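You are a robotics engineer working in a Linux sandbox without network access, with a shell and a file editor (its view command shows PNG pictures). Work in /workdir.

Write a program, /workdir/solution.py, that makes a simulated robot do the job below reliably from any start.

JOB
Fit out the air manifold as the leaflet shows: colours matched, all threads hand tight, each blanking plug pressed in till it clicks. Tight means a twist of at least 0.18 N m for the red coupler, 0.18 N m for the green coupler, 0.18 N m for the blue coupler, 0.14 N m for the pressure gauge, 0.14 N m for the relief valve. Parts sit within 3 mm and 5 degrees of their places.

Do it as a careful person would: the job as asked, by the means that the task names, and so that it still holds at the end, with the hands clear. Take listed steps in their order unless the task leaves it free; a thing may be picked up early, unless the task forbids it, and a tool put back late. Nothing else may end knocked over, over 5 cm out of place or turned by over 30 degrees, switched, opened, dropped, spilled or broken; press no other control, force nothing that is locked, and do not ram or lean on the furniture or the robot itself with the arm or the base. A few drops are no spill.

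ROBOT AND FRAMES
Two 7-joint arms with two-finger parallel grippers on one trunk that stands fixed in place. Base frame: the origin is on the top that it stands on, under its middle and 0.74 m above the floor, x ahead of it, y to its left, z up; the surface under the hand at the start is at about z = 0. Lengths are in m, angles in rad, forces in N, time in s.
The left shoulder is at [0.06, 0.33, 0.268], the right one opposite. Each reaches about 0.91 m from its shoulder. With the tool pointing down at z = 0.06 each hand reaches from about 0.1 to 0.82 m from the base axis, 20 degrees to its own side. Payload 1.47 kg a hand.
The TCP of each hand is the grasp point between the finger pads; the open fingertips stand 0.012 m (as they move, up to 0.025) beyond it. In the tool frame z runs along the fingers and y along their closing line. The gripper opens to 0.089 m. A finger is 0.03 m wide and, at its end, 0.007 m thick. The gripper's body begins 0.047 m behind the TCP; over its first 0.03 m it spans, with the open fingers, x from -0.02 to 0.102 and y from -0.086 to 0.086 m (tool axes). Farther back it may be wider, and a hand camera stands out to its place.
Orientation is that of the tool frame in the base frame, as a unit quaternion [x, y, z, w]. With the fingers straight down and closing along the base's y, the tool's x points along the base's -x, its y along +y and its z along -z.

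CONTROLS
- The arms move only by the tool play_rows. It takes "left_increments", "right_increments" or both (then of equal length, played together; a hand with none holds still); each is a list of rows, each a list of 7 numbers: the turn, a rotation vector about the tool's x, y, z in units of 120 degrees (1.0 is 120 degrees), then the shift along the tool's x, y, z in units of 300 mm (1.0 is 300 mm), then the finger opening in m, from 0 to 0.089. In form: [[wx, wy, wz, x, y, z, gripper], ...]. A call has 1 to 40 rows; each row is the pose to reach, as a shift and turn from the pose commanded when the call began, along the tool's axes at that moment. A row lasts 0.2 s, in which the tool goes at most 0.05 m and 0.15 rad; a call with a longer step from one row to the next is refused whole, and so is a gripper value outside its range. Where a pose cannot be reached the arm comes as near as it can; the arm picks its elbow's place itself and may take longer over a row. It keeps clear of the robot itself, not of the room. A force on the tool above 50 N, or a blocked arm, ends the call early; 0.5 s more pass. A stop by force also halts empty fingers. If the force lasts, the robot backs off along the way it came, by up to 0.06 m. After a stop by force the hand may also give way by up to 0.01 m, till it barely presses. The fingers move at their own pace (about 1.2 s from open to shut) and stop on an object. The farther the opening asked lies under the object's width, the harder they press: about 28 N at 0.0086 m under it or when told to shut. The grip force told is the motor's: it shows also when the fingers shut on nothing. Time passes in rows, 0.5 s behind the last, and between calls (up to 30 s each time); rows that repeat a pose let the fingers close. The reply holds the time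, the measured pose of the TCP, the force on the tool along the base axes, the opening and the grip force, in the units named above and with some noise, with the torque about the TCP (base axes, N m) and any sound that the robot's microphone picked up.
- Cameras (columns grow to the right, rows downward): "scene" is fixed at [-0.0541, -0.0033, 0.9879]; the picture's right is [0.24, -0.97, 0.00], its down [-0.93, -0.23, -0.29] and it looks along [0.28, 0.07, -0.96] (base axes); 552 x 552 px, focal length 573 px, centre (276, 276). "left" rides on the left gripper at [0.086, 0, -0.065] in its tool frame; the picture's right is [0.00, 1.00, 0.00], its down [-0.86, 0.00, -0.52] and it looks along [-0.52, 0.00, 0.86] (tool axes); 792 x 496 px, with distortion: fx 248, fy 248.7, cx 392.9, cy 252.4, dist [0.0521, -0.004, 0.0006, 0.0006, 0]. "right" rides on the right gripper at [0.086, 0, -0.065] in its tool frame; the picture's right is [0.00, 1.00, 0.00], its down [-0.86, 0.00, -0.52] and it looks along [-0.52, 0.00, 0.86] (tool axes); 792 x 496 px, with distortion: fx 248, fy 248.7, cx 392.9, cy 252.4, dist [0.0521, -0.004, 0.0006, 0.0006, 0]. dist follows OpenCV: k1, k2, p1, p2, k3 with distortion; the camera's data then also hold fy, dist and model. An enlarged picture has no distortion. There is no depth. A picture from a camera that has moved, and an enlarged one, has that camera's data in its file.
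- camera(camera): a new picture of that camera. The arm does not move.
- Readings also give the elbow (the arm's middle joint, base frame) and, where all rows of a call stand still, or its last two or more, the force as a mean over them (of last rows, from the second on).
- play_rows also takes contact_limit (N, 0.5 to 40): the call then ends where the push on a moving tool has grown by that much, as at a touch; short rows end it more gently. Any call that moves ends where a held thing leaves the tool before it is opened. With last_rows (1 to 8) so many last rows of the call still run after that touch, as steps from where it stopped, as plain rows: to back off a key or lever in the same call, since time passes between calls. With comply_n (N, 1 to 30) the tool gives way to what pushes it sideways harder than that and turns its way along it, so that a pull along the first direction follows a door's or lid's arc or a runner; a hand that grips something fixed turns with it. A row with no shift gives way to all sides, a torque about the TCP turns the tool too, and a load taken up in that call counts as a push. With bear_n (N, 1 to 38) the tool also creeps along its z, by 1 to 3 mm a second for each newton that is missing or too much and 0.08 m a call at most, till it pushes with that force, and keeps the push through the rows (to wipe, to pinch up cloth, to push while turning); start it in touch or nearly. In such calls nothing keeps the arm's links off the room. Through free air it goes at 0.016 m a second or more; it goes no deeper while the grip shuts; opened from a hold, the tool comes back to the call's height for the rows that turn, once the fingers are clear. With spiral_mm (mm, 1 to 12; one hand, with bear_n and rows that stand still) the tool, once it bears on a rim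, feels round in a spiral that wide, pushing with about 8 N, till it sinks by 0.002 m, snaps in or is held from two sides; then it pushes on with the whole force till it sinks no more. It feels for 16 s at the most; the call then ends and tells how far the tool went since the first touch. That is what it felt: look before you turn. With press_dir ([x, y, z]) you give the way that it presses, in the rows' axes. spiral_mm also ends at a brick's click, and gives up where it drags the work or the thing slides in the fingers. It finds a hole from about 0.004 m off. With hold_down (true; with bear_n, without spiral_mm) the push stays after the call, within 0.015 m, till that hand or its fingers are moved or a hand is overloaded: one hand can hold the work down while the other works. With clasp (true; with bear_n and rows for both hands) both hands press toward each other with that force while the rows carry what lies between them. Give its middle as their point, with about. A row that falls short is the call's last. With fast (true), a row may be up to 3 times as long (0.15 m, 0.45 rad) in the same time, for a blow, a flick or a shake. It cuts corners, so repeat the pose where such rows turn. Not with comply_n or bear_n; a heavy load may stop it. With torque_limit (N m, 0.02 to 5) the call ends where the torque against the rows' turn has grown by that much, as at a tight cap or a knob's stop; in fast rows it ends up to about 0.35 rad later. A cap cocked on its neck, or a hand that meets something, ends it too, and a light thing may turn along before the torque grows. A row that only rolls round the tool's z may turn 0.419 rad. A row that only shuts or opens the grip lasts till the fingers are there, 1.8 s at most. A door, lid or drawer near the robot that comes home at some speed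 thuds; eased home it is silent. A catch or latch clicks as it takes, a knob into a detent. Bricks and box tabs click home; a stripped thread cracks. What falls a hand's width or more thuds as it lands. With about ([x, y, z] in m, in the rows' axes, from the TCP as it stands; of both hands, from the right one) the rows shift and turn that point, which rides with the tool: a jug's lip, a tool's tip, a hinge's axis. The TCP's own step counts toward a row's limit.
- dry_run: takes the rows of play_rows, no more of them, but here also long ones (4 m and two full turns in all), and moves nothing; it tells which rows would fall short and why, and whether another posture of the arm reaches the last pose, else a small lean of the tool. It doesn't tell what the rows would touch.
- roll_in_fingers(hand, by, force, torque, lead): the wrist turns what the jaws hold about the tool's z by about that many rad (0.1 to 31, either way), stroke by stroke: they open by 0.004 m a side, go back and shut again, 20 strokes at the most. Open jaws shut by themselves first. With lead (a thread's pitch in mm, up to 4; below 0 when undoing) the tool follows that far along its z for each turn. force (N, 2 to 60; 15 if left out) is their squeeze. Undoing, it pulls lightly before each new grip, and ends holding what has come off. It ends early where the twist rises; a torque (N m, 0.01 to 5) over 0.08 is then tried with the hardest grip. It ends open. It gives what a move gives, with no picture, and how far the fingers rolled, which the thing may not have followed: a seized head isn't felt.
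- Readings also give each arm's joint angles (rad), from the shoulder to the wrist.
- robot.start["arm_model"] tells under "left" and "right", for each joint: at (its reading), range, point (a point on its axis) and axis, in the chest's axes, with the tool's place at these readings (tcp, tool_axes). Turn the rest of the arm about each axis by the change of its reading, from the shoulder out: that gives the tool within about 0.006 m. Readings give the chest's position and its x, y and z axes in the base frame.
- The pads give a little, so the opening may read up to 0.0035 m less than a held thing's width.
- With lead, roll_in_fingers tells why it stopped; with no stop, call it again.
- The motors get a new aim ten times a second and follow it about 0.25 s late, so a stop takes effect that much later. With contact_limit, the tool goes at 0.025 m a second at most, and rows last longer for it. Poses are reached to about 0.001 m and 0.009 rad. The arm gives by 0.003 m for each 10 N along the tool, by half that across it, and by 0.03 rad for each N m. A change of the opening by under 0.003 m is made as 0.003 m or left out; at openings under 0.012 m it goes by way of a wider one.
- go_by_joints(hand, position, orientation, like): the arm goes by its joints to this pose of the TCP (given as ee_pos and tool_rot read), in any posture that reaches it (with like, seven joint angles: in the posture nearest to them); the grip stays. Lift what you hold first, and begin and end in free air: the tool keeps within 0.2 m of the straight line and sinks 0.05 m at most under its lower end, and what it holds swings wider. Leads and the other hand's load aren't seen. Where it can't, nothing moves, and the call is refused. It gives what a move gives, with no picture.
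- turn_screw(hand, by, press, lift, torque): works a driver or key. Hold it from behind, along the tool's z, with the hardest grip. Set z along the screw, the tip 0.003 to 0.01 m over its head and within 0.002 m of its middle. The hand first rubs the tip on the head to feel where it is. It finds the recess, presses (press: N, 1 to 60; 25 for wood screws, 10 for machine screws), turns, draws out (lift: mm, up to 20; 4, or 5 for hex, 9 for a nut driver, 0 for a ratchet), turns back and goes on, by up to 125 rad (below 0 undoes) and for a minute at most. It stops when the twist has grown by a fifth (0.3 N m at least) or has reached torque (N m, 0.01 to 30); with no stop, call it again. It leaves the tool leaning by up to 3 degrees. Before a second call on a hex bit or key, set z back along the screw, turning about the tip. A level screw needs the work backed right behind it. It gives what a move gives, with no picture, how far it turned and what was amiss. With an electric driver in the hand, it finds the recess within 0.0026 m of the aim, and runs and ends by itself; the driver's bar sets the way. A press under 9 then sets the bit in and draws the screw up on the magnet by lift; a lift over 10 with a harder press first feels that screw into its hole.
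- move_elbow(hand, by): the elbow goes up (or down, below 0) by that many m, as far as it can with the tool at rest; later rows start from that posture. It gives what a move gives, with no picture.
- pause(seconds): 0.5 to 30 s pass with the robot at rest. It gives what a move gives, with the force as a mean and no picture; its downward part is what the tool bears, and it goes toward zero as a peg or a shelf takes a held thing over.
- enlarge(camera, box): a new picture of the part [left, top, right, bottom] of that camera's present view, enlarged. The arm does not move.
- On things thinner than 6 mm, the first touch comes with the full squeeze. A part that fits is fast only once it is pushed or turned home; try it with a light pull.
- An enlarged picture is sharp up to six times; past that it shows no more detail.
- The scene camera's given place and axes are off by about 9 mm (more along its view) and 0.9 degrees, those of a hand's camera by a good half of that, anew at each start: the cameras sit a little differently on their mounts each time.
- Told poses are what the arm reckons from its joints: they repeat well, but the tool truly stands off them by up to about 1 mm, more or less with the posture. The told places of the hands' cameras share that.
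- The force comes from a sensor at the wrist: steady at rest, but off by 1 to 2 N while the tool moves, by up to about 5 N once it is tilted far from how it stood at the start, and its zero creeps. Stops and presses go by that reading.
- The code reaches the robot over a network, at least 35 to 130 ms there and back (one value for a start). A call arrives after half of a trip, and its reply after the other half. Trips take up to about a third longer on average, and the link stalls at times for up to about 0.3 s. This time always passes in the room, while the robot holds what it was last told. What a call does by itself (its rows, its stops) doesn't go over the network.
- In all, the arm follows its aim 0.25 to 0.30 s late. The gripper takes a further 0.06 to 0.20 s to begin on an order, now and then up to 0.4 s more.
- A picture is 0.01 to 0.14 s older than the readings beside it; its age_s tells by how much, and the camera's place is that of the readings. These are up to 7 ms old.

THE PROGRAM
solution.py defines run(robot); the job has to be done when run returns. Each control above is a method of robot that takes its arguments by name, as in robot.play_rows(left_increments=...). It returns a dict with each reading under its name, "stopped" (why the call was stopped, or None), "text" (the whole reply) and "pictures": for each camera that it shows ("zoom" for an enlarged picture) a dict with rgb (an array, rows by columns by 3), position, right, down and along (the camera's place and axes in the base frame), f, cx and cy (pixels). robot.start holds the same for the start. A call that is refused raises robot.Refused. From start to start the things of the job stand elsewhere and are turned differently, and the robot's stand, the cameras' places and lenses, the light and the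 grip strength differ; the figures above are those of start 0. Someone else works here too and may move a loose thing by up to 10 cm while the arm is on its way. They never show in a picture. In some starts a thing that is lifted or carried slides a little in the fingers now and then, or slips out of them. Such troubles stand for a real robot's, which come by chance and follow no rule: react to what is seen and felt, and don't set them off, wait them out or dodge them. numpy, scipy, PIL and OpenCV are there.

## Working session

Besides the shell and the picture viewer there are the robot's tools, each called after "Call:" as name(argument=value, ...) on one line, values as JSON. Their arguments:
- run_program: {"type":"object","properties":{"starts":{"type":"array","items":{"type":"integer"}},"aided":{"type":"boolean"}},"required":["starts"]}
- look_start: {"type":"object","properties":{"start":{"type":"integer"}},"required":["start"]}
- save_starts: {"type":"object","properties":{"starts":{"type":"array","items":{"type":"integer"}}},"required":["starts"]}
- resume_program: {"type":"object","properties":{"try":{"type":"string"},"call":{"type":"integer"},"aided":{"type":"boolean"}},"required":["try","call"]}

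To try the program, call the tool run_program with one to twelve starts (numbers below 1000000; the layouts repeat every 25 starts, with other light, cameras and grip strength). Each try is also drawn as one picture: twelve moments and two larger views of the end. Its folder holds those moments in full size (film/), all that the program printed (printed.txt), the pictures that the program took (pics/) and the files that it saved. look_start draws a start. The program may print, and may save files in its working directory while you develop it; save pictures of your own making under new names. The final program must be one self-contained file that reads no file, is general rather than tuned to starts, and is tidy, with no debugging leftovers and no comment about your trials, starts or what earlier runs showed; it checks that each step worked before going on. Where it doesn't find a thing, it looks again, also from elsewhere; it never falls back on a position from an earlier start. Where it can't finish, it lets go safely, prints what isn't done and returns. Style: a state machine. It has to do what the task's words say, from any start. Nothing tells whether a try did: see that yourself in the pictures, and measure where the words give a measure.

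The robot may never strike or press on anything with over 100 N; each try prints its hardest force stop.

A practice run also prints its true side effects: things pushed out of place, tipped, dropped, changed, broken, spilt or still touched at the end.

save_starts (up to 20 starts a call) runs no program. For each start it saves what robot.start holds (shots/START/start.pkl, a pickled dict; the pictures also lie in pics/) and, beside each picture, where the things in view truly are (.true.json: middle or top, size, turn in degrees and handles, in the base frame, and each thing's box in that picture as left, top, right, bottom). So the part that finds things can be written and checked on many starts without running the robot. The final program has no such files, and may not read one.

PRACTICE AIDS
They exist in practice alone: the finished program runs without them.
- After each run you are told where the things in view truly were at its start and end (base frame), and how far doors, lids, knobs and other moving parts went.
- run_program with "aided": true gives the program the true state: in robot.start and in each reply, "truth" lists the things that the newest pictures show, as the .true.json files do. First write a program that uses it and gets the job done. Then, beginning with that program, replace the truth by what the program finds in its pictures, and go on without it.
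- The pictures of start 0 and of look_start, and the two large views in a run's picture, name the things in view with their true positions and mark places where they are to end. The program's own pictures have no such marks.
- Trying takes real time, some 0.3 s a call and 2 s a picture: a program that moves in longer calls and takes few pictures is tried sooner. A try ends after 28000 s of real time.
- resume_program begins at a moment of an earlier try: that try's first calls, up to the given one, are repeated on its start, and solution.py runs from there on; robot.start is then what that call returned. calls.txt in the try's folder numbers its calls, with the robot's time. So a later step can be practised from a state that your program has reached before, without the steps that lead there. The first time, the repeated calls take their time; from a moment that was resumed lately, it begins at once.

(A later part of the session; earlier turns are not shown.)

```bash
cd /workdir && ls && wc -l src/* && cat dev/mk.sh
```

```text
__pycache__
dev
pics
runs
shots
solution.py
src
src_old1
src_old2
start0
v
   48 src/00_head.py
   97 src/10_kin.py
   50 src/20_view.py
   99 src/25_rims.py
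   90 src/27_shape.py
  373 src/30_find.py
  220 src/40_plan.py
  139 src/45_transfer.py
  174 src/50_arm.py
   23 src/55_calib.py
  544 src/60_job.py
 1857 total
#!/bin/bash
# mk.sh [driver]: builds solution.py; with a driver, that replaces the job
cd /workdir
if [ "$1" = final ]; then cat src/*.py > solution.py; else cat src/*.py $@ dev/wrap.py > solution.py; fi
python3 -m py_compile solution.py
```

```bash
cd /workdir && cat src/60_job.py
```

```text
# ---------------------------------------------------------------- the job

MOST_ATTEMPTS = 20
HEIGHT_TOLERANCE = 0.0025
SEARCH_PASSES = ((0.0, 0.0), (0.5, 0.1), (0.0, -0.1))


class State(Enum):
    ORIENT = auto()
    CALIBRATE = auto()
    SURVEY = auto()
    CHOOSE = auto()
    SEARCH = auto()
    EXAMINE = auto()
    GRASP = auto()
    CARRY = auto()
    SET_DOWN = auto()
    SEAT = auto()
    APPROACH = auto()
    TIGHTEN = auto()
    LOOSEN = auto()
    PRESS = auto()
    CHECK = auto()
    RECOVER = auto()
    FINISH = auto()
    END = auto()


@dataclass
class Hunt:
    """A search under way: its passes to come, the cells left in this one, and sightings to examine."""
    passes: list = field(default_factory=lambda: list(SEARCH_PASSES))
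    depth: float = 0.0
    cells: list = field(default_factory=list)
    leads: list = field(default_factory=list)


class Job:
    """The state machine; each state is a method that gives the next state."""

    def __init__(self, robot):
        self.robot = robot
        readings = dict(robot.start)
        self.arms = {side: Arm(robot, side, readings) for side in SIDES}
        self.bench = Bench()
        self.planner = Planner({side: arm.chain for side, arm in self.arms.items()}, self.bench)
        self.steps = ([Step(RING, colour) for colour in COLOURS] + [Step(COUPLER, colour) for colour in COLOURS]
                      + [Step(GAUGE, "gauge"), Step(VALVE, "valve")] + [Step(PLUG, colour) for colour in COLOURS])
        self.step = self.plan = self.arm = self.station = self.failed = None
        self.held = self.doubtful = self.mouth = None
        self.attempts = self.misses = 0
        self.hunt, self.last_seen = Hunt(), {}

    def run(self):
        state = State.ORIENT
        while state is not State.END:
            try:
                state = getattr(self, state.name.lower())()
            except Setback as setback:
                print(f"{self.step or state.name.lower()}: {setback}")
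                self.attempts += 1
                self.failed = self.failed if state is State.RECOVER else state
                state = State.RECOVER if self.attempts <= MOST_ATTEMPTS else State.FINISH

    # ------------------------------------------------------------ getting about

    def other(self, arm):
        return self.arms[SIDES[arm.side == "left"]]

    def stations(self, points, opening=WIDE_OPEN, sides=SIDES, **options):
        stations = [station for side, point in product(sides, points)
                    for station in self.planner.stations(side, point, opening, self.arms[side].joints, **options)]
        return sorted(stations, key=cost_of)

    def follow_route(self, arm, goal):
        loaded = self.held is not None and arm is self.arm
        route = self.planner.route(arm.side, arm.joints, goal, arm.opening, self.other(arm).balls(), loaded)
        for joints in route or ():
            arm.swing(joints)
        return route is not None

    def make_way(self, arm, *stations, gap=0.06):
        """Parks the other arm if it stands in the way of these stations."""
        idle = self.other(arm)
        tops = [arm.joints] + [station.postures[0] for station in stations]
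        postures = np.vstack([self.planner.leg(*pair) for pair in zip(tops, tops[1:])]
                             + [station.postures for station in stations])
        balls = arm.chain.balls(postures, WIDE_OPEN)[:, arm.chain.links >= 3].reshape(-1, 3)
        radii = np.tile(arm.chain.radii[arm.chain.links >= 3], len(postures))
        centres, own = (values[idle.chain.links >= 3] for values in idle.balls())
        if ball_gaps(centres[None], own, balls, radii)[0] < gap:
            for joints in self.planner.parking(idle.side, idle.joints, idle.opening, (balls, radii))[:4]:
                if self.follow_route(idle, joints):
                    break

    def travel(self, station, opening=None):
        """Brings the station's arm to its top, with the fingers at this opening, and gives that arm."""
        self.station, self.arm = station, self.arms[station.side]
        if opening and opening != self.arm.opening:
            self.arm.grip(opening)
        for gap in (0.06, 0.14):
            self.make_way(self.arm, station, gap=gap)
            if self.follow_route(self.arm, station.postures[0]):
                return self.arm
        raise Setback(f"no free way for the {station.side} arm")

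    def rise(self, arm):
        """Takes a hand straight up out of the work and on to travelling height."""
        here = arm.aim[0]
        if here[2] < TRAVEL_HEIGHT - 0.005:
            top = self.planner.clear_of_shoulders(at_height(here, TRAVEL_HEIGHT), 0.165)
            arm.glide(at_height(here, min(here[2] + 0.055, TRAVEL_HEIGHT)), top, pace=0.02)

    def over_mouth(self, height):
        """Where the TCP has to be for the held part's top to stand over the port at this height."""
        return at_height(self.mouth, height) - self.station.axes @ self.held.top

    def let_go(self):
        """Opens the fingers and gives the part as it was left."""
        part = self.held.out_of(self.arm.position, self.arm.axes)
        self.held = None
        self.arm.grip(self.plan.width + 0.012)
        return part

    # ------------------------------------------------------------ looking

    def look_out_over(self, point, cells=()):
        """Brings a hand high over the point, turned so that it sees most cells; gives its arm or None."""
        point = self.planner.clear_of_shoulders(at_height(point, LOOKOUT_HEIGHT), 0.24)

        def cost(station):
            view = self.arms[station.side].expected_view(point, station.axes)
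            return station.cost - 0.7 * sum(overlooks(view, cell) for cell in cells)

        stations = self.stations([point])[:100]
        return self.travel(min(stations, key=cost), WIDE_OPEN) if stations else None

    def look_over(self, cells, depth=0.0):
        """Pictures the first cell and those near it, notes their upright parts and strikes them off the list."""
        group = [cell for cell in cells if norm(cell - cells[0]) < 1.5 * CELL]
        arm = self.look_out_over(np.mean(group, axis=0) + depth * self.bench.manifold.back, group)
        seen = [bool(arm) and overlooks(arm.expected_view(), cell) for cell in cells]
        pictures = [(cell, arm.look_closely(cell, 0.75 * CELL)) for cell in compress(cells, seen)]
        for cell, view in pictures:
            self.bench.renew(cell, find_parts(view, cell))
        cells[:] = list(compress(cells, np.logical_not(seen))) if pictures else cells[1:]
        return pictures

    def cells_round(self, middle, rings, shift=0.0):
        """The cells of the table in so many rings round the middle, the nearest first."""
        offsets = (np.arange(-rings, rings + 1) + shift) * CELL
        cells = [at_height(middle + [x, y, 0], 0.03) for x, y in product(offsets, offsets)]
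        cells = [cell for cell in cells if -0.3 < self.bench.depth(cell) < 0.36 and cell[0] > -0.06
                 and norm(cell - self.bench.manifold.middle) < 0.75]
        return sorted(cells, key=lambda cell: norm(cell - middle))

    def sight(self, part, reach, by_colour=False):
        """Where the top of an upright part stands, by a close picture; None if that part is not there."""
        view = self.arm.look_closely(part.top, reach + part.kind.width / 2 + 0.008)
        top = find_top(view, part, reach)
        return top if top is None or not by_colour or shows(view, replace(part, top=top)) else None

    def places_taken(self):
        """Where other things are known to be, which might be taken for the step's part."""
        manifold = self.bench.manifold
        return ([part.middle for part in self.bench.loose] + [manifold.spot(*tab) for tab in TABS]
                + [manifold.stud(step.port) for step in self.steps if step.done and step.port != self.step.port])

    def doubt(self, part):
        """Has a part examined that may not lie as was thought."""
        self.bench.forget(part)
        self.doubtful = part
        self.last_seen[part.kind, part.colour] = part.middle
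        return State.EXAMINE

    def on_port(self):
        """The step's part as it would stand on its port, not yet fast."""
        return self.step.part_at(at_height(self.bench.manifold.stud(self.step.port), self.step.kind.seated))

    def doubt_port(self):
        return self.doubt(self.on_port())

    def next_on_port(self):
        """What is to be done with the step's part, now that it stands on its port under an upright hand."""
        kind = self.step.kind
        if kind.twist:
            return State.LOOSEN if self.step.fast else State.TIGHTEN
        return State.PRESS if kind is PLUG else State.CHECK

    # ------------------------------------------------------------ states that look

    def orient(self):
        """Finds the manifold."""
        for arm in self.arms.values():
            arm.glide(at_height(arm.position, max(arm.position[2], LOOKOUT_HEIGHT)))
        for picture in self.robot.start["pictures"].values():
            self.bench.manifold = self.bench.manifold or find_manifold(View(picture))
        spots = [np.array([x, y, 0]) for x in (0.27, 0.15, 0.4) for y in (0.15, -0.15, 0.4, -0.4)]
        for spot in ([self.bench.manifold.middle] if self.bench.manifold else []) + spots:
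            arm = self.look_out_over(spot)
            manifold = arm and find_manifold(arm.look())
            if manifold:
                self.bench.manifold = manifold
                return State.CALIBRATE
        return State.CALIBRATE if self.bench.manifold else State.FINISH

    def calibrate(self):
        """Finds how the next hand's camera sits on its mount, from the bare studs."""
        arm = next((arm for arm in self.arms.values() if not arm.mount.any()), None)
        if arm is None:
            return State.SURVEY
        manifold = self.bench.manifold
        spots = [at_height(manifold.spot(along, depth), 0.11) for along, depth in product(PORTS.values(), (0, 0.05))]
        spots.sort(key=lambda spot: abs(norm(at_height(spot, 0) - arm.chain.foot) - 0.32))
        stations = self.stations(spots[:6], sides=[arm.side], roll=1.2)
        if not stations:
            raise Setback(f"the {arm.side} hand does not reach the manifold")
        self.travel(stations[0], WIDE_OPEN)
        spot = self.station.places[-1]
        ports = sorted(PORTS, key=lambda port: norm(manifold.stud(port) - spot))[:3]
        aside = 0.06 * unit(at_height(spot, 0) - arm.chain.foot) + 0.04 * UP
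        sightings, mount, fitted, agreeing = [], arm.mount, manifold, 0
        for shift, turn in ((0.07 * UP, 0), (0.07 * UP, -1.1), (0, -1.1), (0, 0), (0, 1.1), (aside, 0)):
            arm.glide(spot + shift, axes=tool_down(self.station.yaw + turn))
            reach = 0.014 if agreeing >= 5 else 0.028
            for port in ports:
                view = arm.look_closely(fitted.stud(port), reach + 0.008, mount)
                seen = find_rims(view, STUD_RIMS, fitted.stud(port), reach, material="brass")
                if seen is not None:
                    sightings.append((view, port, view.project(seen)))
            if len(sightings) >= 3:
                mount, fitted, agreeing = fit_mount(sightings, manifold)
        self.rise(arm)
        if agreeing < 10:
            raise Setback(f"the {arm.side} camera's sightings of the studs do not agree")
        arm.mount, self.bench.manifold = mount, fitted
        return State.CALIBRATE

    def survey(self):
        """Looks over the table at both ends of the manifold, where the boards lie."""
        for along in (0.3, -0.29):
            cells = self.cells_round(self.bench.manifold.spot(along, 0.06), 1)
            while cells:
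                self.look_over(cells)
        return State.CHOOSE

    def search(self):
        """Looks for the step's part, outward from where it was last seen; later passes look from elsewhere."""
        step, hunt, manifold = self.step, self.hunt, self.bench.manifold
        if self.bench.parts_for(step):
            return State.CHOOSE
        if hunt.leads:
            self.doubtful = hunt.leads.pop().part
            return State.EXAMINE
        if not hunt.cells:
            if not hunt.passes:
                return State.FINISH
            shift, hunt.depth = hunt.passes.pop(0)
            hunt.cells = self.cells_round(self.last_seen.get((step.kind, step.colour), manifold.middle), 8, shift)
        for cell, view in self.look_over(hunt.cells, hunt.depth):
            for height in (0.003, MANIFOLD_TOP)[:1 + manifold.covers(cell, CELL / 2)]:
                hunt.leads.append(find_stray(view, step.part_at(cell), at_height(cell, height), self.places_taken()))
        hunt.leads = sorted((lead for lead in hunt.leads if lead.is_good and lead.score > 0.95 * (step.kind is RING)),
                            key=lambda lead: lead.score)
        return State.SEARCH

    def examine(self):
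        """Measures from two sides how the doubtful part lies, if it is there."""
        step, part, manifold = self.step, self.doubtful, self.bench.manifold
        spots = [self.planner.clear_of_shoulders(at_height(part.middle - depth * manifold.back, 0.175), 0.2)
                 for depth in (0, 0.07)]
        stations = self.stations(spots[:1], roll=0.9)
        if not stations or stations[0].room < 0:
            stations = sorted(stations + self.stations(spots[1:], roll=0.9), key=cost_of)
        if not stations:
            return State.SEARCH
        arm, views = self.travel(stations[0], WIDE_OPEN), []
        for turn in (-0.8, 0.8):
            arm.glide(self.station.places[-1], axes=tool_down(self.station.yaw + turn))
            views.append(arm.look_closely(part.middle, 0.055))
        self.rise(arm)
        if not all(views):
            return State.SEARCH
        heights = [0.003] + [RING.stored - RING.length] * (part.kind is RING)
        heights += [MANIFOLD_TOP, part.kind.seated - part.kind.length] * manifold.covers(part.middle, 0.03)
        on_port = self.on_port()
        part = (norm(part.middle - on_port.middle) < 0.03 and measure(views, [on_port])
                or measure_near(views, part, heights, self.places_taken()))
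        if not part:
            return State.SEARCH
        self.hunt = Hunt()
        if (part.tilt < 0.2 and norm((part.middle - on_port.middle)[:2]) < 0.004
                and part.top[2] < step.kind.seated + HEIGHT_TOLERANCE):
            self.bench.port_tops[step.port] = max(step.kind.seated, step.mouth)
            step.done = (step.fast or step.kind is RING) and part.top[2] < step.kind.fitted + HEIGHT_TOLERANCE
            return State.CHOOSE if step.done else State.APPROACH
        step.fast = False
        self.bench.note(part)
        return State.CHOOSE

    # ------------------------------------------------------------ states that work

    def choose(self):
        """Takes the next step of the leaflet, and plans how its part gets to the port."""
        step = next((step for step in self.steps if not step.done), None)
        if step is not self.step:
            self.step, self.attempts, self.hunt, self.planner.spurned = step, 0, Hunt(), []
        self.attempts += 1
        if step is None or self.attempts > MOST_ATTEMPTS:
            return State.FINISH
        parts = self.bench.parts_for(step)
        if not parts:
            return State.SEARCH
        part = max(parts, key=lambda part: (not part.is_stored, part.top @ self.bench.manifold.along))
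        self.plan = Chooser(self.planner, self.arms, step).best(part)
        if self.plan is None:
            print(f"{step}: no hand can take the part where it seems to lie")
            return State.FINISH if part.measured else self.doubt(part)
        return State.GRASP

    def grasp(self):
        """Comes down over the part, makes sure of its place and takes it."""
        plan, kind = self.plan, self.step.kind
        part, goal = plan.part, plan.pick.places[-1]
        self.make_way(self.arms[plan.pick.side], plan.pick, plan.place)
        arm = self.travel(plan.pick, plan.opening)
        if part.measured:
            arm.glide(*plan.pick.places[1:3], axes=plan.pick.axes, contact_limit=8)
        else:
            far = near = self.sight(part, 0.012, by_colour=True)
            if far is not None:
                arm.glide(at_height(goal + far - part.top, far[2] + 0.044), axes=plan.pick.axes)
                near = self.sight(replace(part, top=far), 0.005)
            if near is None or norm(near - far) > 0.002:
                self.rise(arm)
                return self.doubt(part)
            part, goal = part.moved(near - part.top), goal + near - part.top
            arm.glide(at_height(goal, arm.aim[0][2] - 0.004))
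        grazes = part.measured and goal[2] - fingertip_depth(np.zeros(3), plan.pick.lean) < support_of(part) + 0.002
        if arm.feel_along(goal - 0.002 * grazes * UP, 5, pace=0.003):
            if arm.position[2] > goal[2] + 0.003:
                raise Setback("the fingers met something on the way down")
            arm.glide(arm.position + 0.001 * UP)
        arm.grip(plan.width - (0.003 if kind is RING else 0.011))
        if not arm.holds(plan.width):
            raise Setback("the fingers did not close on the part")
        self.held, self.misses, self.hunt = part.into(at_height(goal, arm.position[2]), plan.pick.axes), 0, Hunt()
        self.bench.take(plan.part)
        arm.glide(arm.aim[0] + 0.02 * UP, pace=0.005, contact_limit=25)
        self.rise(arm)
        return State.CARRY

    def carry(self):
        """Brings the part over its port, and sights the port and the part in the fingers."""
        step, kind = self.step, self.step.kind
        arm = self.travel(self.plan.place)
        if not self.plan.to_port:
            return State.SET_DOWN
        self.mouth = at_height(self.bench.manifold.stud(step.port), step.mouth)
        arm.glide(self.over_mouth(step.mouth + kind.length + 0.025), axes=self.station.axes)
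        seen = find_rims(arm.look_closely(self.mouth, 0.02), COUPLER.rims if kind is PLUG else STUD_RIMS,
                         self.mouth, 0.003, material="brass")
        self.mouth = self.mouth if seen is None else seen
        part = self.held.out_of(arm.position, arm.axes)
        view = arm.look_closely(part.middle, 0.04)
        if not arm.holds(self.plan.width):
            raise Setback("the part is not in the fingers")
        self.held = self.held.moved(measure_slide(view, part, arm.axes[:, 1]) @ arm.axes)
        return State.SEAT

    def set_down(self):
        """Lowers the part onto its rest until it touches, and lets go."""
        arm, goal = self.arm, self.station.places[-1]
        arm.glide(*self.station.places[1:3], axes=self.station.axes, contact_limit=8)
        if not arm.feel_along(goal - 0.015 * UP, 3) or arm.position[2] > goal[2] + 0.015:
            raise Setback("the table is not felt under the part")
        part = self.let_go()
        self.rise(arm)
        return self.doubt(part)

    def seat(self):
        """Lowers the part onto its stud or into its coupler, feeling for the way in."""
        step, kind, arm = self.step, self.step.kind, self.arm
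        goal, on_rim = self.over_mouth(kind.seated), self.over_mouth(step.mouth + kind.length)
        entered = on_rim[2] - min(0.005, 0.65 * (on_rim[2] - goal[2]))
        arm.glide(on_rim + 0.005 * UP, pace=0.01, contact_limit=8)
        arm.feel_along(goal - 0.003 * UP, 7)
        if arm.position[2] > entered:
            reply = arm.play(arm.still(10), bear_n=10, spiral_mm=5, press_dir=(-UP @ arm.aim[1]).tolist())
            if arm.position[2] > entered + 0.002 * ("sank" in reply["text"]):
                raise Setback("the part does not go down on its port")
        self.let_go()
        self.bench.port_tops[step.port] = max(kind.seated, step.mouth)
        if not self.station.lean:
            return self.next_on_port()
        self.rise(arm)
        return State.APPROACH

    def approach(self):
        """Brings an upright, empty hand over the part that stands on its port."""
        step, kind = self.step, self.step.kind
        stud = self.bench.manifold.stud(step.port)
        reach = kind.beyond - kind.waist if kind.twist else FINGERTIP if kind is PLUG else 0.05
        stations = self.stations([at_height(stud, kind.seated + reach)], kind.width + 0.014, roll=0.5 * bool(kind.twist))
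        if not stations:
            raise Setback("no hand can stand upright over the port")
        arm = self.travel(stations[0], kind.width + 0.014)
        arm.glide(at_height(stud, kind.seated + 0.05), axes=self.station.axes)
        seen = self.sight(self.on_port(), 0.003) if kind.twist else None
        self.mouth = at_height(stud if seen is None or norm((seen - stud)[:2]) > 0.0018 else seen, step.mouth)
        return self.next_on_port()

    def roll(self, most):
        """Turns the part stroke by stroke, by about this angle; gives why that ended sooner, and how far it went."""
        kind, arm, way, turned = self.step.kind, self.arm, int(np.sign(most)), 0.0
        grip = at_height(self.mouth, kind.seated - kind.waist + kind.beyond)
        arm.glide(grip, axes=self.station.axes, contact_limit=8)
        first, last = self.planner.roll_room(arm.side, arm.joints, arm.opening, grip)[::way]
        for _ in range(int(most / (last - first)) + 1):
            sunk = np.clip(way * turned / (2 * np.pi) * THREAD_PITCH, 0, kind.seated - kind.fitted)
            arm.glide(grip - sunk * UP, axes=tool_down(self.station.yaw - first))
            reply = arm.command("roll_in_fingers", hand=arm.side, by=last - first, lead=way * THREAD_PITCH * 1000,
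                                torque=kind.twist * (1 if way > 0 else 2))
            arm.aim_here()
            turned += abs(reply["fingers rolled"])
            if reply["stopped"]:
                break
        return reply["stopped"] or "", turned

    def tighten(self):
        """Rolls the seated part down its thread until the twist is reached; an early stop is tried again."""
        end, turned = self.roll(2.3 * THREAD_ANGLE)
        if "twist" not in end:
            raise Setback(f"the thread does not come tight. {end}")
        if turned > THREAD_ANGLE - 0.4:
            self.step.fast = True
            return State.CHECK
        if turned > 0.5:
            self.attempts += 1
            return State.TIGHTEN if self.attempts <= MOST_ATTEMPTS else State.FINISH
        self.step.fast = True
        self.rise(self.arm)
        return self.doubt_port()

    def loosen(self):
        """Undoes a thread that came tight too early, and sets the part on its stud anew."""
        arm = self.arm
        self.roll(-0.5 * THREAD_ANGLE)
        arm.feel_along(arm.aim[0] - 0.006 * UP, 5)
        arm.grip(self.step.kind.width + 0.012)
        self.step.fast = False
        self.attempts += 2
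        return State.TIGHTEN if self.attempts <= MOST_ATTEMPTS else State.FINISH

    def press(self):
        """Pushes the plug home with the closed fingertips, no harder than it takes."""
        arm = self.arm
        top = at_height(self.mouth, PLUG.seated + FINGERTIP)
        arm.glide(at_height(arm.aim[0], top[2] + 0.012), top + 0.012 * UP)
        arm.grip(0.0)
        arm.sounds.clear()
        arm.feel_along(top - 0.004 * UP, 4)
        for force in (20, 26, 32, 38, 38):
            if not arm.sounds:
                arm.bear(force)
        if not arm.sounds:
            arm.feel_along(arm.aim[0] - 0.0025 * UP, 7, pace=0.0003)
        arm.back_off(0.025)
        self.step.fast = self.step.fast or bool(arm.sounds)
        if not self.step.fast:
            raise Setback("the plug does not click")
        return State.CHECK

    def check(self):
        """Looks whether the part stands at its fitted height on its port."""
        kind, arm = self.step.kind, self.arm
        top = at_height(self.mouth, kind.fitted)
        arm.glide(at_height(arm.aim[0], top[2] + 0.05))
        if arm.opening < 0.03:
            arm.grip(0.04)
        view = arm.look_closely(top, 0.018 + kind.width / 2)
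        seen = find_top(view, self.step.part_at(top), 0.008)
        self.rise(arm)
        if seen is None or not shows(view, self.step.part_at(seen)):
            return self.doubt_port()
        ray = unit(seen - view.position)
        proud = ray[2] * ((top - seen)[:2] @ ray[:2]) / (ray[:2] @ ray[:2])
        if abs(proud) > 0.0032 or abs(np.cross(unit(ray * [1, 1, 0]), top - seen)[2]) > 0.002:
            return self.doubt_port()
        self.step.done = True
        return State.CHOOSE

    # ------------------------------------------------------------ states that put things right

    def recover(self):
        """Gets the working hand clear after a setback, and decides where to take the work up again."""
        arm, failed = self.arm, self.failed
        if self.held:
            self.robot.pause(seconds=2)
            arm.grip(arm.opening)
            if not arm.holds(self.plan.width):
                part = self.let_go()
                self.rise(arm)
                return self.doubt(part.laid(at_height(part.middle, 0), 0))
        self.planner.spurned += [self.station] if self.station else []
        if self.held:
            self.rise(arm)
            self.misses += 1
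            if self.misses >= 2 or not self.plan.to_port:
                self.plan = Chooser(self.planner, self.arms, self.step).aside(self.plan, self.held) or self.plan
            return State.CARRY
        if failed in (State.GRASP, State.SEAT, State.TIGHTEN, State.LOOSEN):
            arm.grip(self.step.kind.width + 0.012 if failed is not State.GRASP else self.plan.opening)
        for arm in self.arms.values():
            arm.unwind()
            self.rise(arm)
        if failed in (State.GRASP, State.SET_DOWN):
            return self.doubt(self.plan.part)
        if failed in (State.SEAT, State.APPROACH, State.TIGHTEN, State.LOOSEN, State.PRESS, State.CHECK):
            return self.doubt_port()
        return failed

    def finish(self):
        """Sets down what is held, takes the hands clear and tells what is not done."""
        try:
            if self.held:
                self.arm.feel_along(at_height(self.arm.aim[0], 0.01), 4)
                self.let_go()
            for arm in self.arms.values():
                if arm.position[2] < TRAVEL_HEIGHT - 0.005:
                    arm.grip(max(arm.opening, min(arm.width + 0.012, WIDE_OPEN)))
                self.rise(arm)
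        except Setback as setback:
            print(f"the hands are not clear: {setback}")
        for step in self.steps:
            if not step.done:
                print(f"not done: {step}")
        return State.END


def run(robot):
    Job(robot).run()
```

```bash
cd /workdir && cat dev/drop.py && dev/mk.sh dev/trace.py dev/drop.py && sed -i 's/^SEED = 0/SEED = 1/' solution.py && grep -n '^SEED' solution.py && cat src/00_head.py src/10_kin.py src/20_view.py src/25_rims.py src/27_shape.py
```

```text
# ---- practice only: lets parts fall, to exercise the recovery
_rise, _travel = Job.rise, Job.travel
DROPS = {}
def _plan(job):
    if not DROPS:
        rng = np.random.default_rng(int(abs(job.robot.start['left_ee_pos'][0]) * 1e4) + SEED)
        for k in (rng.integers(0, 3), rng.integers(3, 6), rng.integers(6, 8), rng.integers(8, 11)):
            DROPS[job.steps[k]] = rng.choice(['low', 'top', 'mid'], p=[.4, .3, .3])
def _fall(job, arm):
    how = DROPS[job.step]; DROPS[job.step] = None; o = arm.opening
    arm.grip(o + 0.02); arm.grip(o); r = job.robot.pause(seconds=2)
    t = [t for t in job.robot.camera(camera='scene')['truth'] if job.step.kind.name in t['name'] and (job.step.colour or '') in t['name']]
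    print(f'[{SPY.n}] DROP {how} {job.step.kind.name} at', arm.position.round(2), *[f"{t['centre']} {t['tilt']}" for t in t if t['centre'][2] != 0.015 and abs(t['centre'][2] - .048) > .001])
    raise Setback('dropped')
def rise(self, arm):
    _plan(self)
    if self.held and DROPS.get(self.step) == 'low':
        arm.glide(arm.aim[0] + 0.025 * UP); _fall(self, arm)
    _rise(self, arm)
    if self.held and DROPS.get(self.step) == 'top': _fall(self, arm)
def travel(self, station, opening=None):
    if self.held and DROPS.get(self.step) == 'mid':
        arm = self.arm; self.follow_route(arm, (arm.joints + station.postures[0]) / 2); _fall(self, arm)
    return _travel(self, station, opening)
Job.rise, Job.travel = rise, travel
SEED = 0
1905:SEED = 1
"""Fits out the air manifold in the leaflet's order: rings, couplers, gauge, relief valve, plugs."""
from dataclasses import dataclass, field, replace
from enum import Enum, auto
from itertools import compress, product
from typing import NamedTuple

import cv2
import numpy as np
from scipy.ndimage import gaussian_filter1d
from scipy.optimize import least_squares
from scipy.spatial.transform import Rotation

UP = np.array([0.0, 0.0, 1.0])
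SIDES = ("left", "right")
ALL_YAWS = np.arange(-np.pi, np.pi, np.pi / 15)


class Setback(Exception):
    """A step did not work; the state machine looks again and decides how to go on."""


def norm(v):
    return np.linalg.norm(v, axis=-1)


def unit(v):
    return np.asarray(v, float) / norm(v)[..., None]


def heading(angle):
    return np.stack([np.cos(angle), np.sin(angle), 0 * angle], -1)


def azimuth(v):
    return np.arctan2(v[..., 1], v[..., 0])


def wrap(angle):
    return (angle + np.pi) % (2 * np.pi) - np.pi


def at_height(point, z):
    return np.array([point[0], point[1], z], float)


def tool_down(yaw, lean=0.0):
    """Tool axes with the fingers down and the camera toward yaw; a positive lean raises the camera."""
    return Rotation.from_euler("ZY", [yaw, -lean]).as_matrix() @ np.diag([1.0, -1.0, -1.0])


# ---------------------------------------------------------------- the robot's shape

FOLDED = np.array([0, 0, 0, np.pi, 0, 0, 0.0])
# Balls that cover the right arm when folded: link, x, y, z from its foot, radius.
ARM_BALLS = np.array([
    [0, 0, 0, -.01, .063], [0, 0, 0, .04, .047], [0, 0, 0, .065, .047], [0, 0, 0, .09, .047],
    [0, 0, 0, .115, .047], [0, 0, 0, .14, .047], [1, 0, 0, .165, .043], [1, 0, 0, .19, .043],
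    [1, 0, 0, .215, .041], [1, 0, 0, .24, .041], [1, 0, 0, .267, .058], [1, 0, .04, .267, .047],
    [2, 0, .08, .267, .05], [2, 0, .08, .32, .05], [2, 0, .04, .37, .05], [2, 0, 0, .37, .052],
    [2, 0, 0, .42, .048], [3, 0, 0, .47, .047], [3, .02, 0, .52, .047], [3, .052, 0, .56, .055],
    [4, .052, -.07, .56, .052], [4, .09, -.07, .51, .043], [4, .13, -.04, .47, .045],
    [4, .13, 0, .47, .048], [4, .13, 0, .41, .04], [5, .13, 0, .36, .04], [5, .13, -.035, .315, .03],
    [5, .13, -.065, .27, .03], [5, .13, -.05, .218, .045], [6, .13, .02, .218, .045],
    [6, .206, 0, .218, .039], [6, .206, 0, .185, .033], [6, .206, 0, .16, .033]])
# Balls that cover the right hand: x, y, z in the tool frame, radius, share of the opening added to y.
HAND_BALLS = np.array([
    [0, 0, -.16, .037, 0], [-.035, -.008, -.144, .012, 0], [-.032, .008, -.086, .025, 0],
    [0, .012, -.125, .03, 0], [0, -.012, -.125, .03, 0], [0, .02, -.09, .029, 0],
    [0, -.02, -.09, .029, 0], [0, .02, -.068, .026, 0], [0, -.02, -.068, .026, 0],
    [.055, 0, -.095, .012, 0], [.086, 0, -.067, .021, 0], [0, .022, -.05, .022, .5],
    [0, -.022, -.05, .022, -.5], [0, .008, -.015, .015, .5], [0, -.008, -.015, .015, -.5],
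    [0, .002, .009, .01, .5], [0, -.002, .009, .01, -.5]])
FINGER_BALLS = 4
WIDE_OPEN, FINGERTIP, FINGER_HALF_WIDTH = 0.089, 0.0247, 0.015
SHOULDER_SWEEP = np.array([0, 0, 0.28, 0.128])
# Balls that cover the camera mast between the arms: x, y, z, radius.
MAST_BALLS = np.array(
    [[0, 0, .02, .05], [0, 0, .06, .04]]
    + [[x, y, .102, .014] for x in (.058, .035, .01, -.02, -.05, -.08) for y in (-.015, .015)]
    + [[-.18 * h, 0, .115 + h, .022] for h in np.arange(0, .7, .035)])


def ball_gaps(centres, radii, others, other_radii):
    """For each posture, the least gap between its balls and the other balls."""
    others = np.broadcast_to(others, centres.shape[:1] + others.shape[-2:])
    squares = ((centres ** 2).sum(-1)[:, :, None] + (others ** 2).sum(-1)[:, None]
               - 2 * centres @ others.transpose(0, 2, 1))
    return (np.sqrt(np.maximum(squares, 0)) - radii[:, None] - other_radii).min((1, 2))


class Chain:
    """Kinematics of one arm; every method takes a batch of joint vectors."""

    def __init__(self, start, side):
        model, chest = start["arm_model"][side], np.array(start["chest position"])
        self.zero, self.limits = np.array(model["at"]), np.array(model["range"])
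        self.points, self.axes = np.array(model["point"]) + chest, unit(model["axis"])
        self.tcp = np.array(model["tcp"]) + chest
        self.tool = Rotation.from_matrix(np.array(model["tool_axes"]).T).as_matrix()
        self.foot = at_height(self.points[0], 0)
        self.mirror = np.array([1, -1 if side == "left" else 1, 1])
        links = ARM_BALLS[:, 0].astype(int)
        turns, shifts = self.frames(FOLDED)
        centres = ARM_BALLS[:, 1:4] * self.mirror + self.foot
        self.ball_places = np.einsum("kji,kj->ki", turns[0, links], centres - shifts[0, links])
        self.links = np.r_[links, np.full(len(HAND_BALLS), 7)]
        self.radii = np.r_[ARM_BALLS[:, 4], HAND_BALLS[:, 3]]

    def frames(self, joints):
        joints = np.atleast_2d(joints)
        turns, shifts = [np.tile(np.eye(3), (len(joints), 1, 1))], [np.zeros((len(joints), 3))]
        for axis, point, angle in zip(self.axes, self.points, (joints - self.zero).T):
            turn = Rotation.from_rotvec(np.outer(angle, axis)).as_matrix()
            shifts.append(shifts[-1] + np.einsum("nij,nj->ni", turns[-1], point - turn @ point))
            turns.append(turns[-1] @ turn)
        return np.stack(turns, 1), np.stack(shifts, 1)

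    def pose(self, joints):
        turns, shifts = self.frames(joints)
        return turns[:, 7] @ self.tcp + shifts[:, 7], turns[:, 7] @ self.tool

    def balls(self, joints, opening):
        turns, shifts = self.frames(joints)
        links = self.links[:len(ARM_BALLS)]
        arm = np.einsum("nkij,kj->nki", turns[:, links], self.ball_places) + shifts[:, links]
        hand = (HAND_BALLS[:, :3] + np.outer(HAND_BALLS[:, 4], [0, opening, 0])) * self.mirror
        hand = hand @ self.tool.T + self.tcp
        return np.concatenate([arm, np.einsum("nij,kj->nki", turns[:, 7], hand) + shifts[:, 7:]], 1)

    def solve(self, position, axes, joints, rounds=30):
        """Moves the joints by least change to the tool pose; returns them and which got there."""
        joints = np.array(np.atleast_2d(joints), float)
        for _ in range(rounds):
            turns, shifts = self.frames(joints)
            tcp = turns[:, 7] @ self.tcp + shifts[:, 7]
            twist = Rotation.from_matrix(axes @ (turns[:, 7] @ self.tool).transpose(0, 2, 1))
            error = np.concatenate([position - tcp, 0.3 * twist.as_rotvec()], 1)
            spin = np.einsum("nkij,kj->nki", turns[:, :7], self.axes)
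            pivot = np.einsum("nkij,kj->nki", turns[:, :7], self.points) + shifts[:, :7]
            jac = np.concatenate([np.cross(spin, tcp[:, None] - pivot), 0.3 * spin], 2)
            gram = jac.transpose(0, 2, 1) @ jac + 1e-4 * np.eye(6)
            step = (jac @ np.linalg.solve(gram, error[..., None]))[..., 0]
            joints += step * np.minimum(1, 0.4 / (np.abs(step).max(1, keepdims=True) + 1e-9))
            joints[:, :6] = np.clip(joints[:, :6], *(self.limits[:6] + [0.02, -0.02]).T)
        return joints, norm(error) < 5e-4


# ---------------------------------------------------------------- pictures

class View:
    """One picture with its camera; mount is the camera's shift and turn from its told place."""

    def __init__(self, picture, mount=np.zeros(6)):
        self.rgb = np.asarray(picture["rgb"])
        axes = np.column_stack([picture["right"], picture["down"], picture["along"]])
        self.told = np.array(picture["position"], float), Rotation.from_matrix(axes).as_matrix()
        self.focus = np.array([picture["f"], picture.get("fy", picture["f"])])
        self.centre = np.array([picture["cx"], picture["cy"]]) - 0.5
        self.dist = np.array(picture.get("dist", np.zeros(5)), float)
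        self.size = np.array(self.rgb.shape[1::-1])
        self.set_mount(mount)

    def set_mount(self, mount):
        position, axes = self.told
        self.position = position + axes @ mount[:3]
        self.axes = axes @ Rotation.from_rotvec(mount[3:]).as_matrix()

    def project(self, points):
        local = (np.asarray(points, float) - self.position) @ self.axes
        depth = np.maximum(local[..., 2], 0.35 * norm(local))
        x, y = local[..., 0] / depth, local[..., 1] / depth
        k1, k2, p1, p2, k3 = self.dist
        r2 = x * x + y * y
        gain = 1 + r2 * (k1 + r2 * (k2 + r2 * k3))
        bent = np.stack([x * gain + 2 * p1 * x * y + p2 * (r2 + 2 * x * x),
                         y * gain + p1 * (r2 + 2 * y * y) + 2 * p2 * x * y], -1)
        return np.where(local[..., 2:] >= depth[..., None], bent * self.focus + self.centre, -1e3)

    def sees(self, points, margin=0):
        pixels = self.project(points)
        return np.all((pixels >= margin) & (pixels <= self.size - 1 - margin), axis=-1)

    def rays(self, pixels):
        flat = (np.asarray(pixels, float).reshape(-1, 1, 2) - self.centre) / self.focus
        flat = cv2.undistortPoints(flat, np.eye(3), self.dist).reshape(np.shape(pixels))
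        return unit(np.concatenate([flat, np.ones(flat.shape[:-1] + (1,))], -1) @ self.axes.T)

    def on_plane(self, pixels, z):
        rays = self.rays(pixels)
        return self.position + rays * (z - self.position[2]) / np.minimum(rays[..., 2:], -1e-3)

    def sample(self, points, image=None):
        """Colours at points of the room, given as a two-dimensional array of points."""
        pixels = self.project(points).astype(np.float32)
        return cv2.remap(self.rgb if image is None else image, pixels, None, cv2.INTER_LINEAR)


LEVEL = np.eye(3)[:2]
# Each colour's hue, how far that may stray, and its least strength.
HUES = {"red": (0, 13, 0.45), "green": (120, 52, 0.25), "blue": (235, 27, 0.42), "yellow": (48, 15, 0.4)}


def square_to(axis):
    """Two unit vectors square to the axis and to each other, the first one level."""
    first = unit(np.cross(axis, UP if abs(axis[2]) < 0.9999 else LEVEL[0]))
    return np.array([first, np.cross(axis, first)])


def circle(middle, radius, plane=LEVEL, count=48):
    return middle + radius * heading(np.linspace(0, 2 * np.pi, count, endpoint=False))[:, :2] @ plane


def square_grid(middle, reach, step, plane=LEVEL):
    """Points of a square round the middle; columns run along the plane's first vector."""
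    offsets = np.arange(-round(reach / step), round(reach / step) + 1) * step
    return middle + np.stack(np.meshgrid(offsets, offsets), -1) @ plane


def material_mask(rgb, material):
    """Where a picture shows a colour, or brass, black or pale stuff."""
    hsv = cv2.cvtColor(cv2.GaussianBlur(np.float32(rgb) / 255, (0, 0), 0.7), cv2.COLOR_RGB2HSV)
    hue, strength, light = np.moveaxis(hsv, -1, 0)
    if material in HUES:
        middle, spread, least = HUES[material]
        glare = 0.5 * np.clip(light - 0.6, 0, 0.2)
        return (np.abs((hue - middle + 180) % 360 - 180) < spread) & (strength > least - glare) & (light > 0.05)
    if material == "brass":
        return (hue > 15) & (hue < 70) & (strength + (hue - 30) / 60 > 0.68)
    if material == "black":
        return light < 0.2
    return (strength < 0.34) & (light > 0.25)


def edge_field(patch):
    """Each pixel's edge as a complex number: twice its direction, and its strength from 0 to 1."""
    patch = cv2.GaussianBlur(np.sqrt(patch.astype(np.float32)), (0, 0), 1.2)
    across, down = (cv2.Sobel(patch, cv2.CV_32F, *order, scale=1 / 8) for order in ((1, 0), (0, 1)))
    edges = ((across + 1j * down) ** 2).sum(-1)
    return edges / (np.abs(edges) + 0.12 ** 2)


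def rim_scores(view, rims, near, reach, step):
    """How well level circles (radius, depth under the top, share seen) fit round each point."""
    seen = []
    for radius, depth, share in rims:
        scale = (view.position[2] - near[2]) / (view.position[2] - near[2] + depth)
        facing = azimuth(view.position - near)
        angles = facing + share * np.linspace(-np.pi, np.pi, int(720 * share), endpoint=False)
        places = (view.position - near) * (1 - scale) + radius * scale * heading(angles)
        seen.append((places[:, :2] / step, angles))
    places, angles = (np.concatenate(parts) for parts in zip(*seen))
    half = int(np.abs(places).max()) + 2
    kernel = np.zeros((2 * half + 1,) * 2, complex)
    np.add.at(kernel, tuple(np.round(places + half).astype(int).T[::-1]), np.exp(2j * angles) / len(angles))
    grid = square_grid(near, reach + half * step, step)
    edges = edge_field(view.sample(grid)) * view.sees(grid, margin=4)
    scores = sum(cv2.filter2D(np.float32(part(edges)), -1, np.float32(part(kernel))) for part in (np.real, np.imag))
    return scores[half:-half, half:-half], grid[half:-half, half:-half]


def fit_rim(view, middle, radius, band):
    """The middle of the level circle that fits the edge within band of the given one."""
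    angles = np.linspace(0, 2 * np.pi, 96, endpoint=False)
    spokes = heading(angles)
    for width in (band, 0.6 * band):
        offsets = np.linspace(-2 * width, 2 * width, 81)
        colours = np.sqrt(view.sample(middle + spokes[:, None] * (radius + offsets)[:, None]).astype(float))
        slope = norm(gaussian_filter1d(gaussian_filter1d(colours, 0.7, 0, mode="wrap"), 3, 1, order=1))
        slope *= np.exp(-0.5 * (offsets / width) ** 2)
        found, weights = offsets[slope.argmax(1)], np.minimum(1, slope.max(1) / np.median(slope.max(1) + 1e-9))
        design = np.c_[spokes[:, :2], np.ones(len(spokes))]
        misfit = np.zeros(len(found))
        for _ in range(8):
            trust = weights / np.hypot(1, misfit / (0.2 * band))
            change = np.linalg.lstsq(design * trust[:, None], found * trust, rcond=None)[0]
            misfit = found - design @ change
        middle, radius = middle + np.r_[change[:2], 0], radius + change[2]
    return middle


def find_rims(view, rims, near, reach, least=0.55, material=None):
    """The middle of the top that shows these circles, within reach of a point at its height, or None."""
    if view is None:
        return None
    radius, depth, _ = rims[0]
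    step = max(0.00015, 0.6 * norm(view.position - near) / view.focus[0], radius / 70)
    scores, grid = rim_scores(view, rims, near, reach, step)
    if material:
        share = cv2.blur(np.float32(material_mask(view.sample(grid), material)), (int(2 * radius / step),) * 2)
        scores = scores * (share > 0.4)
    best = np.unravel_index(scores.argmax(), scores.shape)
    if scores[best] < least:
        return None
    return fit_rim(view, grid[best] - depth * UP, radius, max(0.0005, 2.5 * step)) + depth * UP


# ---------------------------------------------------------------- matching a part's shape

SHADES = np.array([[(k * 5 % 7) * 40, (k * 3 % 5) * 60, (k % 3) * 120] for k in range(16)], np.uint8)


class Patch:
    """A picture laid onto a plane through a part's middle, to be matched with drawings of that part."""

    def __init__(self, view, part, reach, step, plane=LEVEL):
        self.eye, self.middle, self.plane, self.step = view.position, part.middle, plane, step
        self.half = round(0.042 / step)
        self.shifts = square_grid(np.zeros(3), reach, step, plane)
        grid = square_grid(self.middle, (len(self.shifts) // 2 + self.half) * step, step, plane)
        rgb = view.sample(grid)
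        edges = edge_field(rgb) * view.sees(grid, margin=4)
        self.materials = ["colour"] if part.colour else sorted({section.material for section in part.kind.sections})
        masks = [material_mask(rgb, part.colour if name == "colour" else name) for name in self.materials]
        self.maps = np.float32([edges.real, edges.imag, *masks])

    def outline(self, points):
        """The outline of these points as the eye sees it on the plane, in sixteenths of a pixel."""
        normal, rays = np.cross(*self.plane), points - self.eye
        flat = self.eye + rays * ((self.middle - self.eye) @ normal / (rays @ normal))[:, None]
        pixels = (flat - self.middle) @ self.plane.T / self.step + self.half
        return cv2.convexHull(np.int32(16 * (pixels - 0.5 * unit(pixels - pixels.mean(0)))))

    def draw(self, part):
        """Numbers each pixel by the face that it shows: side, end or bore of one of the sections."""
        faces = np.zeros((2 * self.half + 1,) * 2, np.uint8)
        plane, from_top = square_to(part.axis), (self.eye - part.middle) @ part.axis > 0
        for k, section in list(enumerate(part.kind.sections))[::-1 if from_top else 1]:
            near, far = (part.top - depth * part.axis for depth in section[:2][::1 if from_top else -1])
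            end = circle(near, section.radius, plane)
            shapes = [np.vstack([end, circle(far, section.radius, plane)]), end, circle(near, section.bore, plane)]
            for face, points in enumerate(shapes[:3 if section.bore else 2]):
                cv2.fillConvexPoly(faces, self.outline(points), 3 * k + face + 1, shift=4)
        return faces

    def compare(self, part):
        """At each of the shifts: how well the part's edges fit, and the share of it that has its colours.

        Edges across the drawing's main way count for more, so that a thin shape does not fit any straight line.
        """
        faces = self.draw(part)
        edges = edge_field(SHADES[faces])
        main_way = edges.sum() / (np.abs(edges).sum() + 1e-9)
        edges *= 1 - (np.exp(-1j * np.angle(edges)) * main_way).real
        edges /= np.abs(edges).sum() + 1e-9
        stuff = ["none"] + [name for section in part.kind.sections for name in (section.material,) * 2 + ("none",)]
        areas = np.array([np.array([own == name for own in stuff])[faces] for name in self.materials])
        sums = [cv2.matchTemplate(layer, np.float32(kernel), cv2.TM_CCORR)
                for layer, kernel in zip(self.maps, [edges.real, edges.imag, *areas / (1 + areas.sum())])]
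        return sum(sums[:2]), sum(sums[2:])


class Match(NamedTuple):
    """How well a part fits: by its edges, by the share of it that has its colours, and in all."""
    score: float
    edges: float
    share: float
    part: "Part"

    @property
    def is_good(self):
        return self.score > 0.75 and self.edges > 0.38 and self.share > 0.25


def best_of(matches):
    return max(matches, key=lambda match: match.score)


def match(patches, part, allowed=True):
    """The part at the allowed shift at which it fits all patches best."""
    edges, shares = np.mean([patch.compare(part) for patch in patches], axis=0)
    scores = (edges + 0.5 * shares) * allowed
    best = np.unravel_index(scores.argmax(), scores.shape)
    return Match(scores[best], edges[best], shares[best], part.moved(patches[0].shifts[best]))


def refine(patches, part, hinges=()):
    """Climbs to the best fit by moves toward the eyes and turns about the hinges."""
    sight = unit(np.mean([patch.eye for patch in patches], axis=0) - part.middle)
    best = match(patches, part)
    for size in (4, 4, 4, 2, 2, 1, 1, 0.5):
        tries = [best.part.moved(sign * size * 0.0008 * sight) for sign in (-1, 1)]
        tries += [best.part.turned(sign * size * 0.03 * hinge) for hinge in hinges for sign in (-1, 1)]
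        best = best_of([best] + [match(patches, other) for other in tries])
    return best
```

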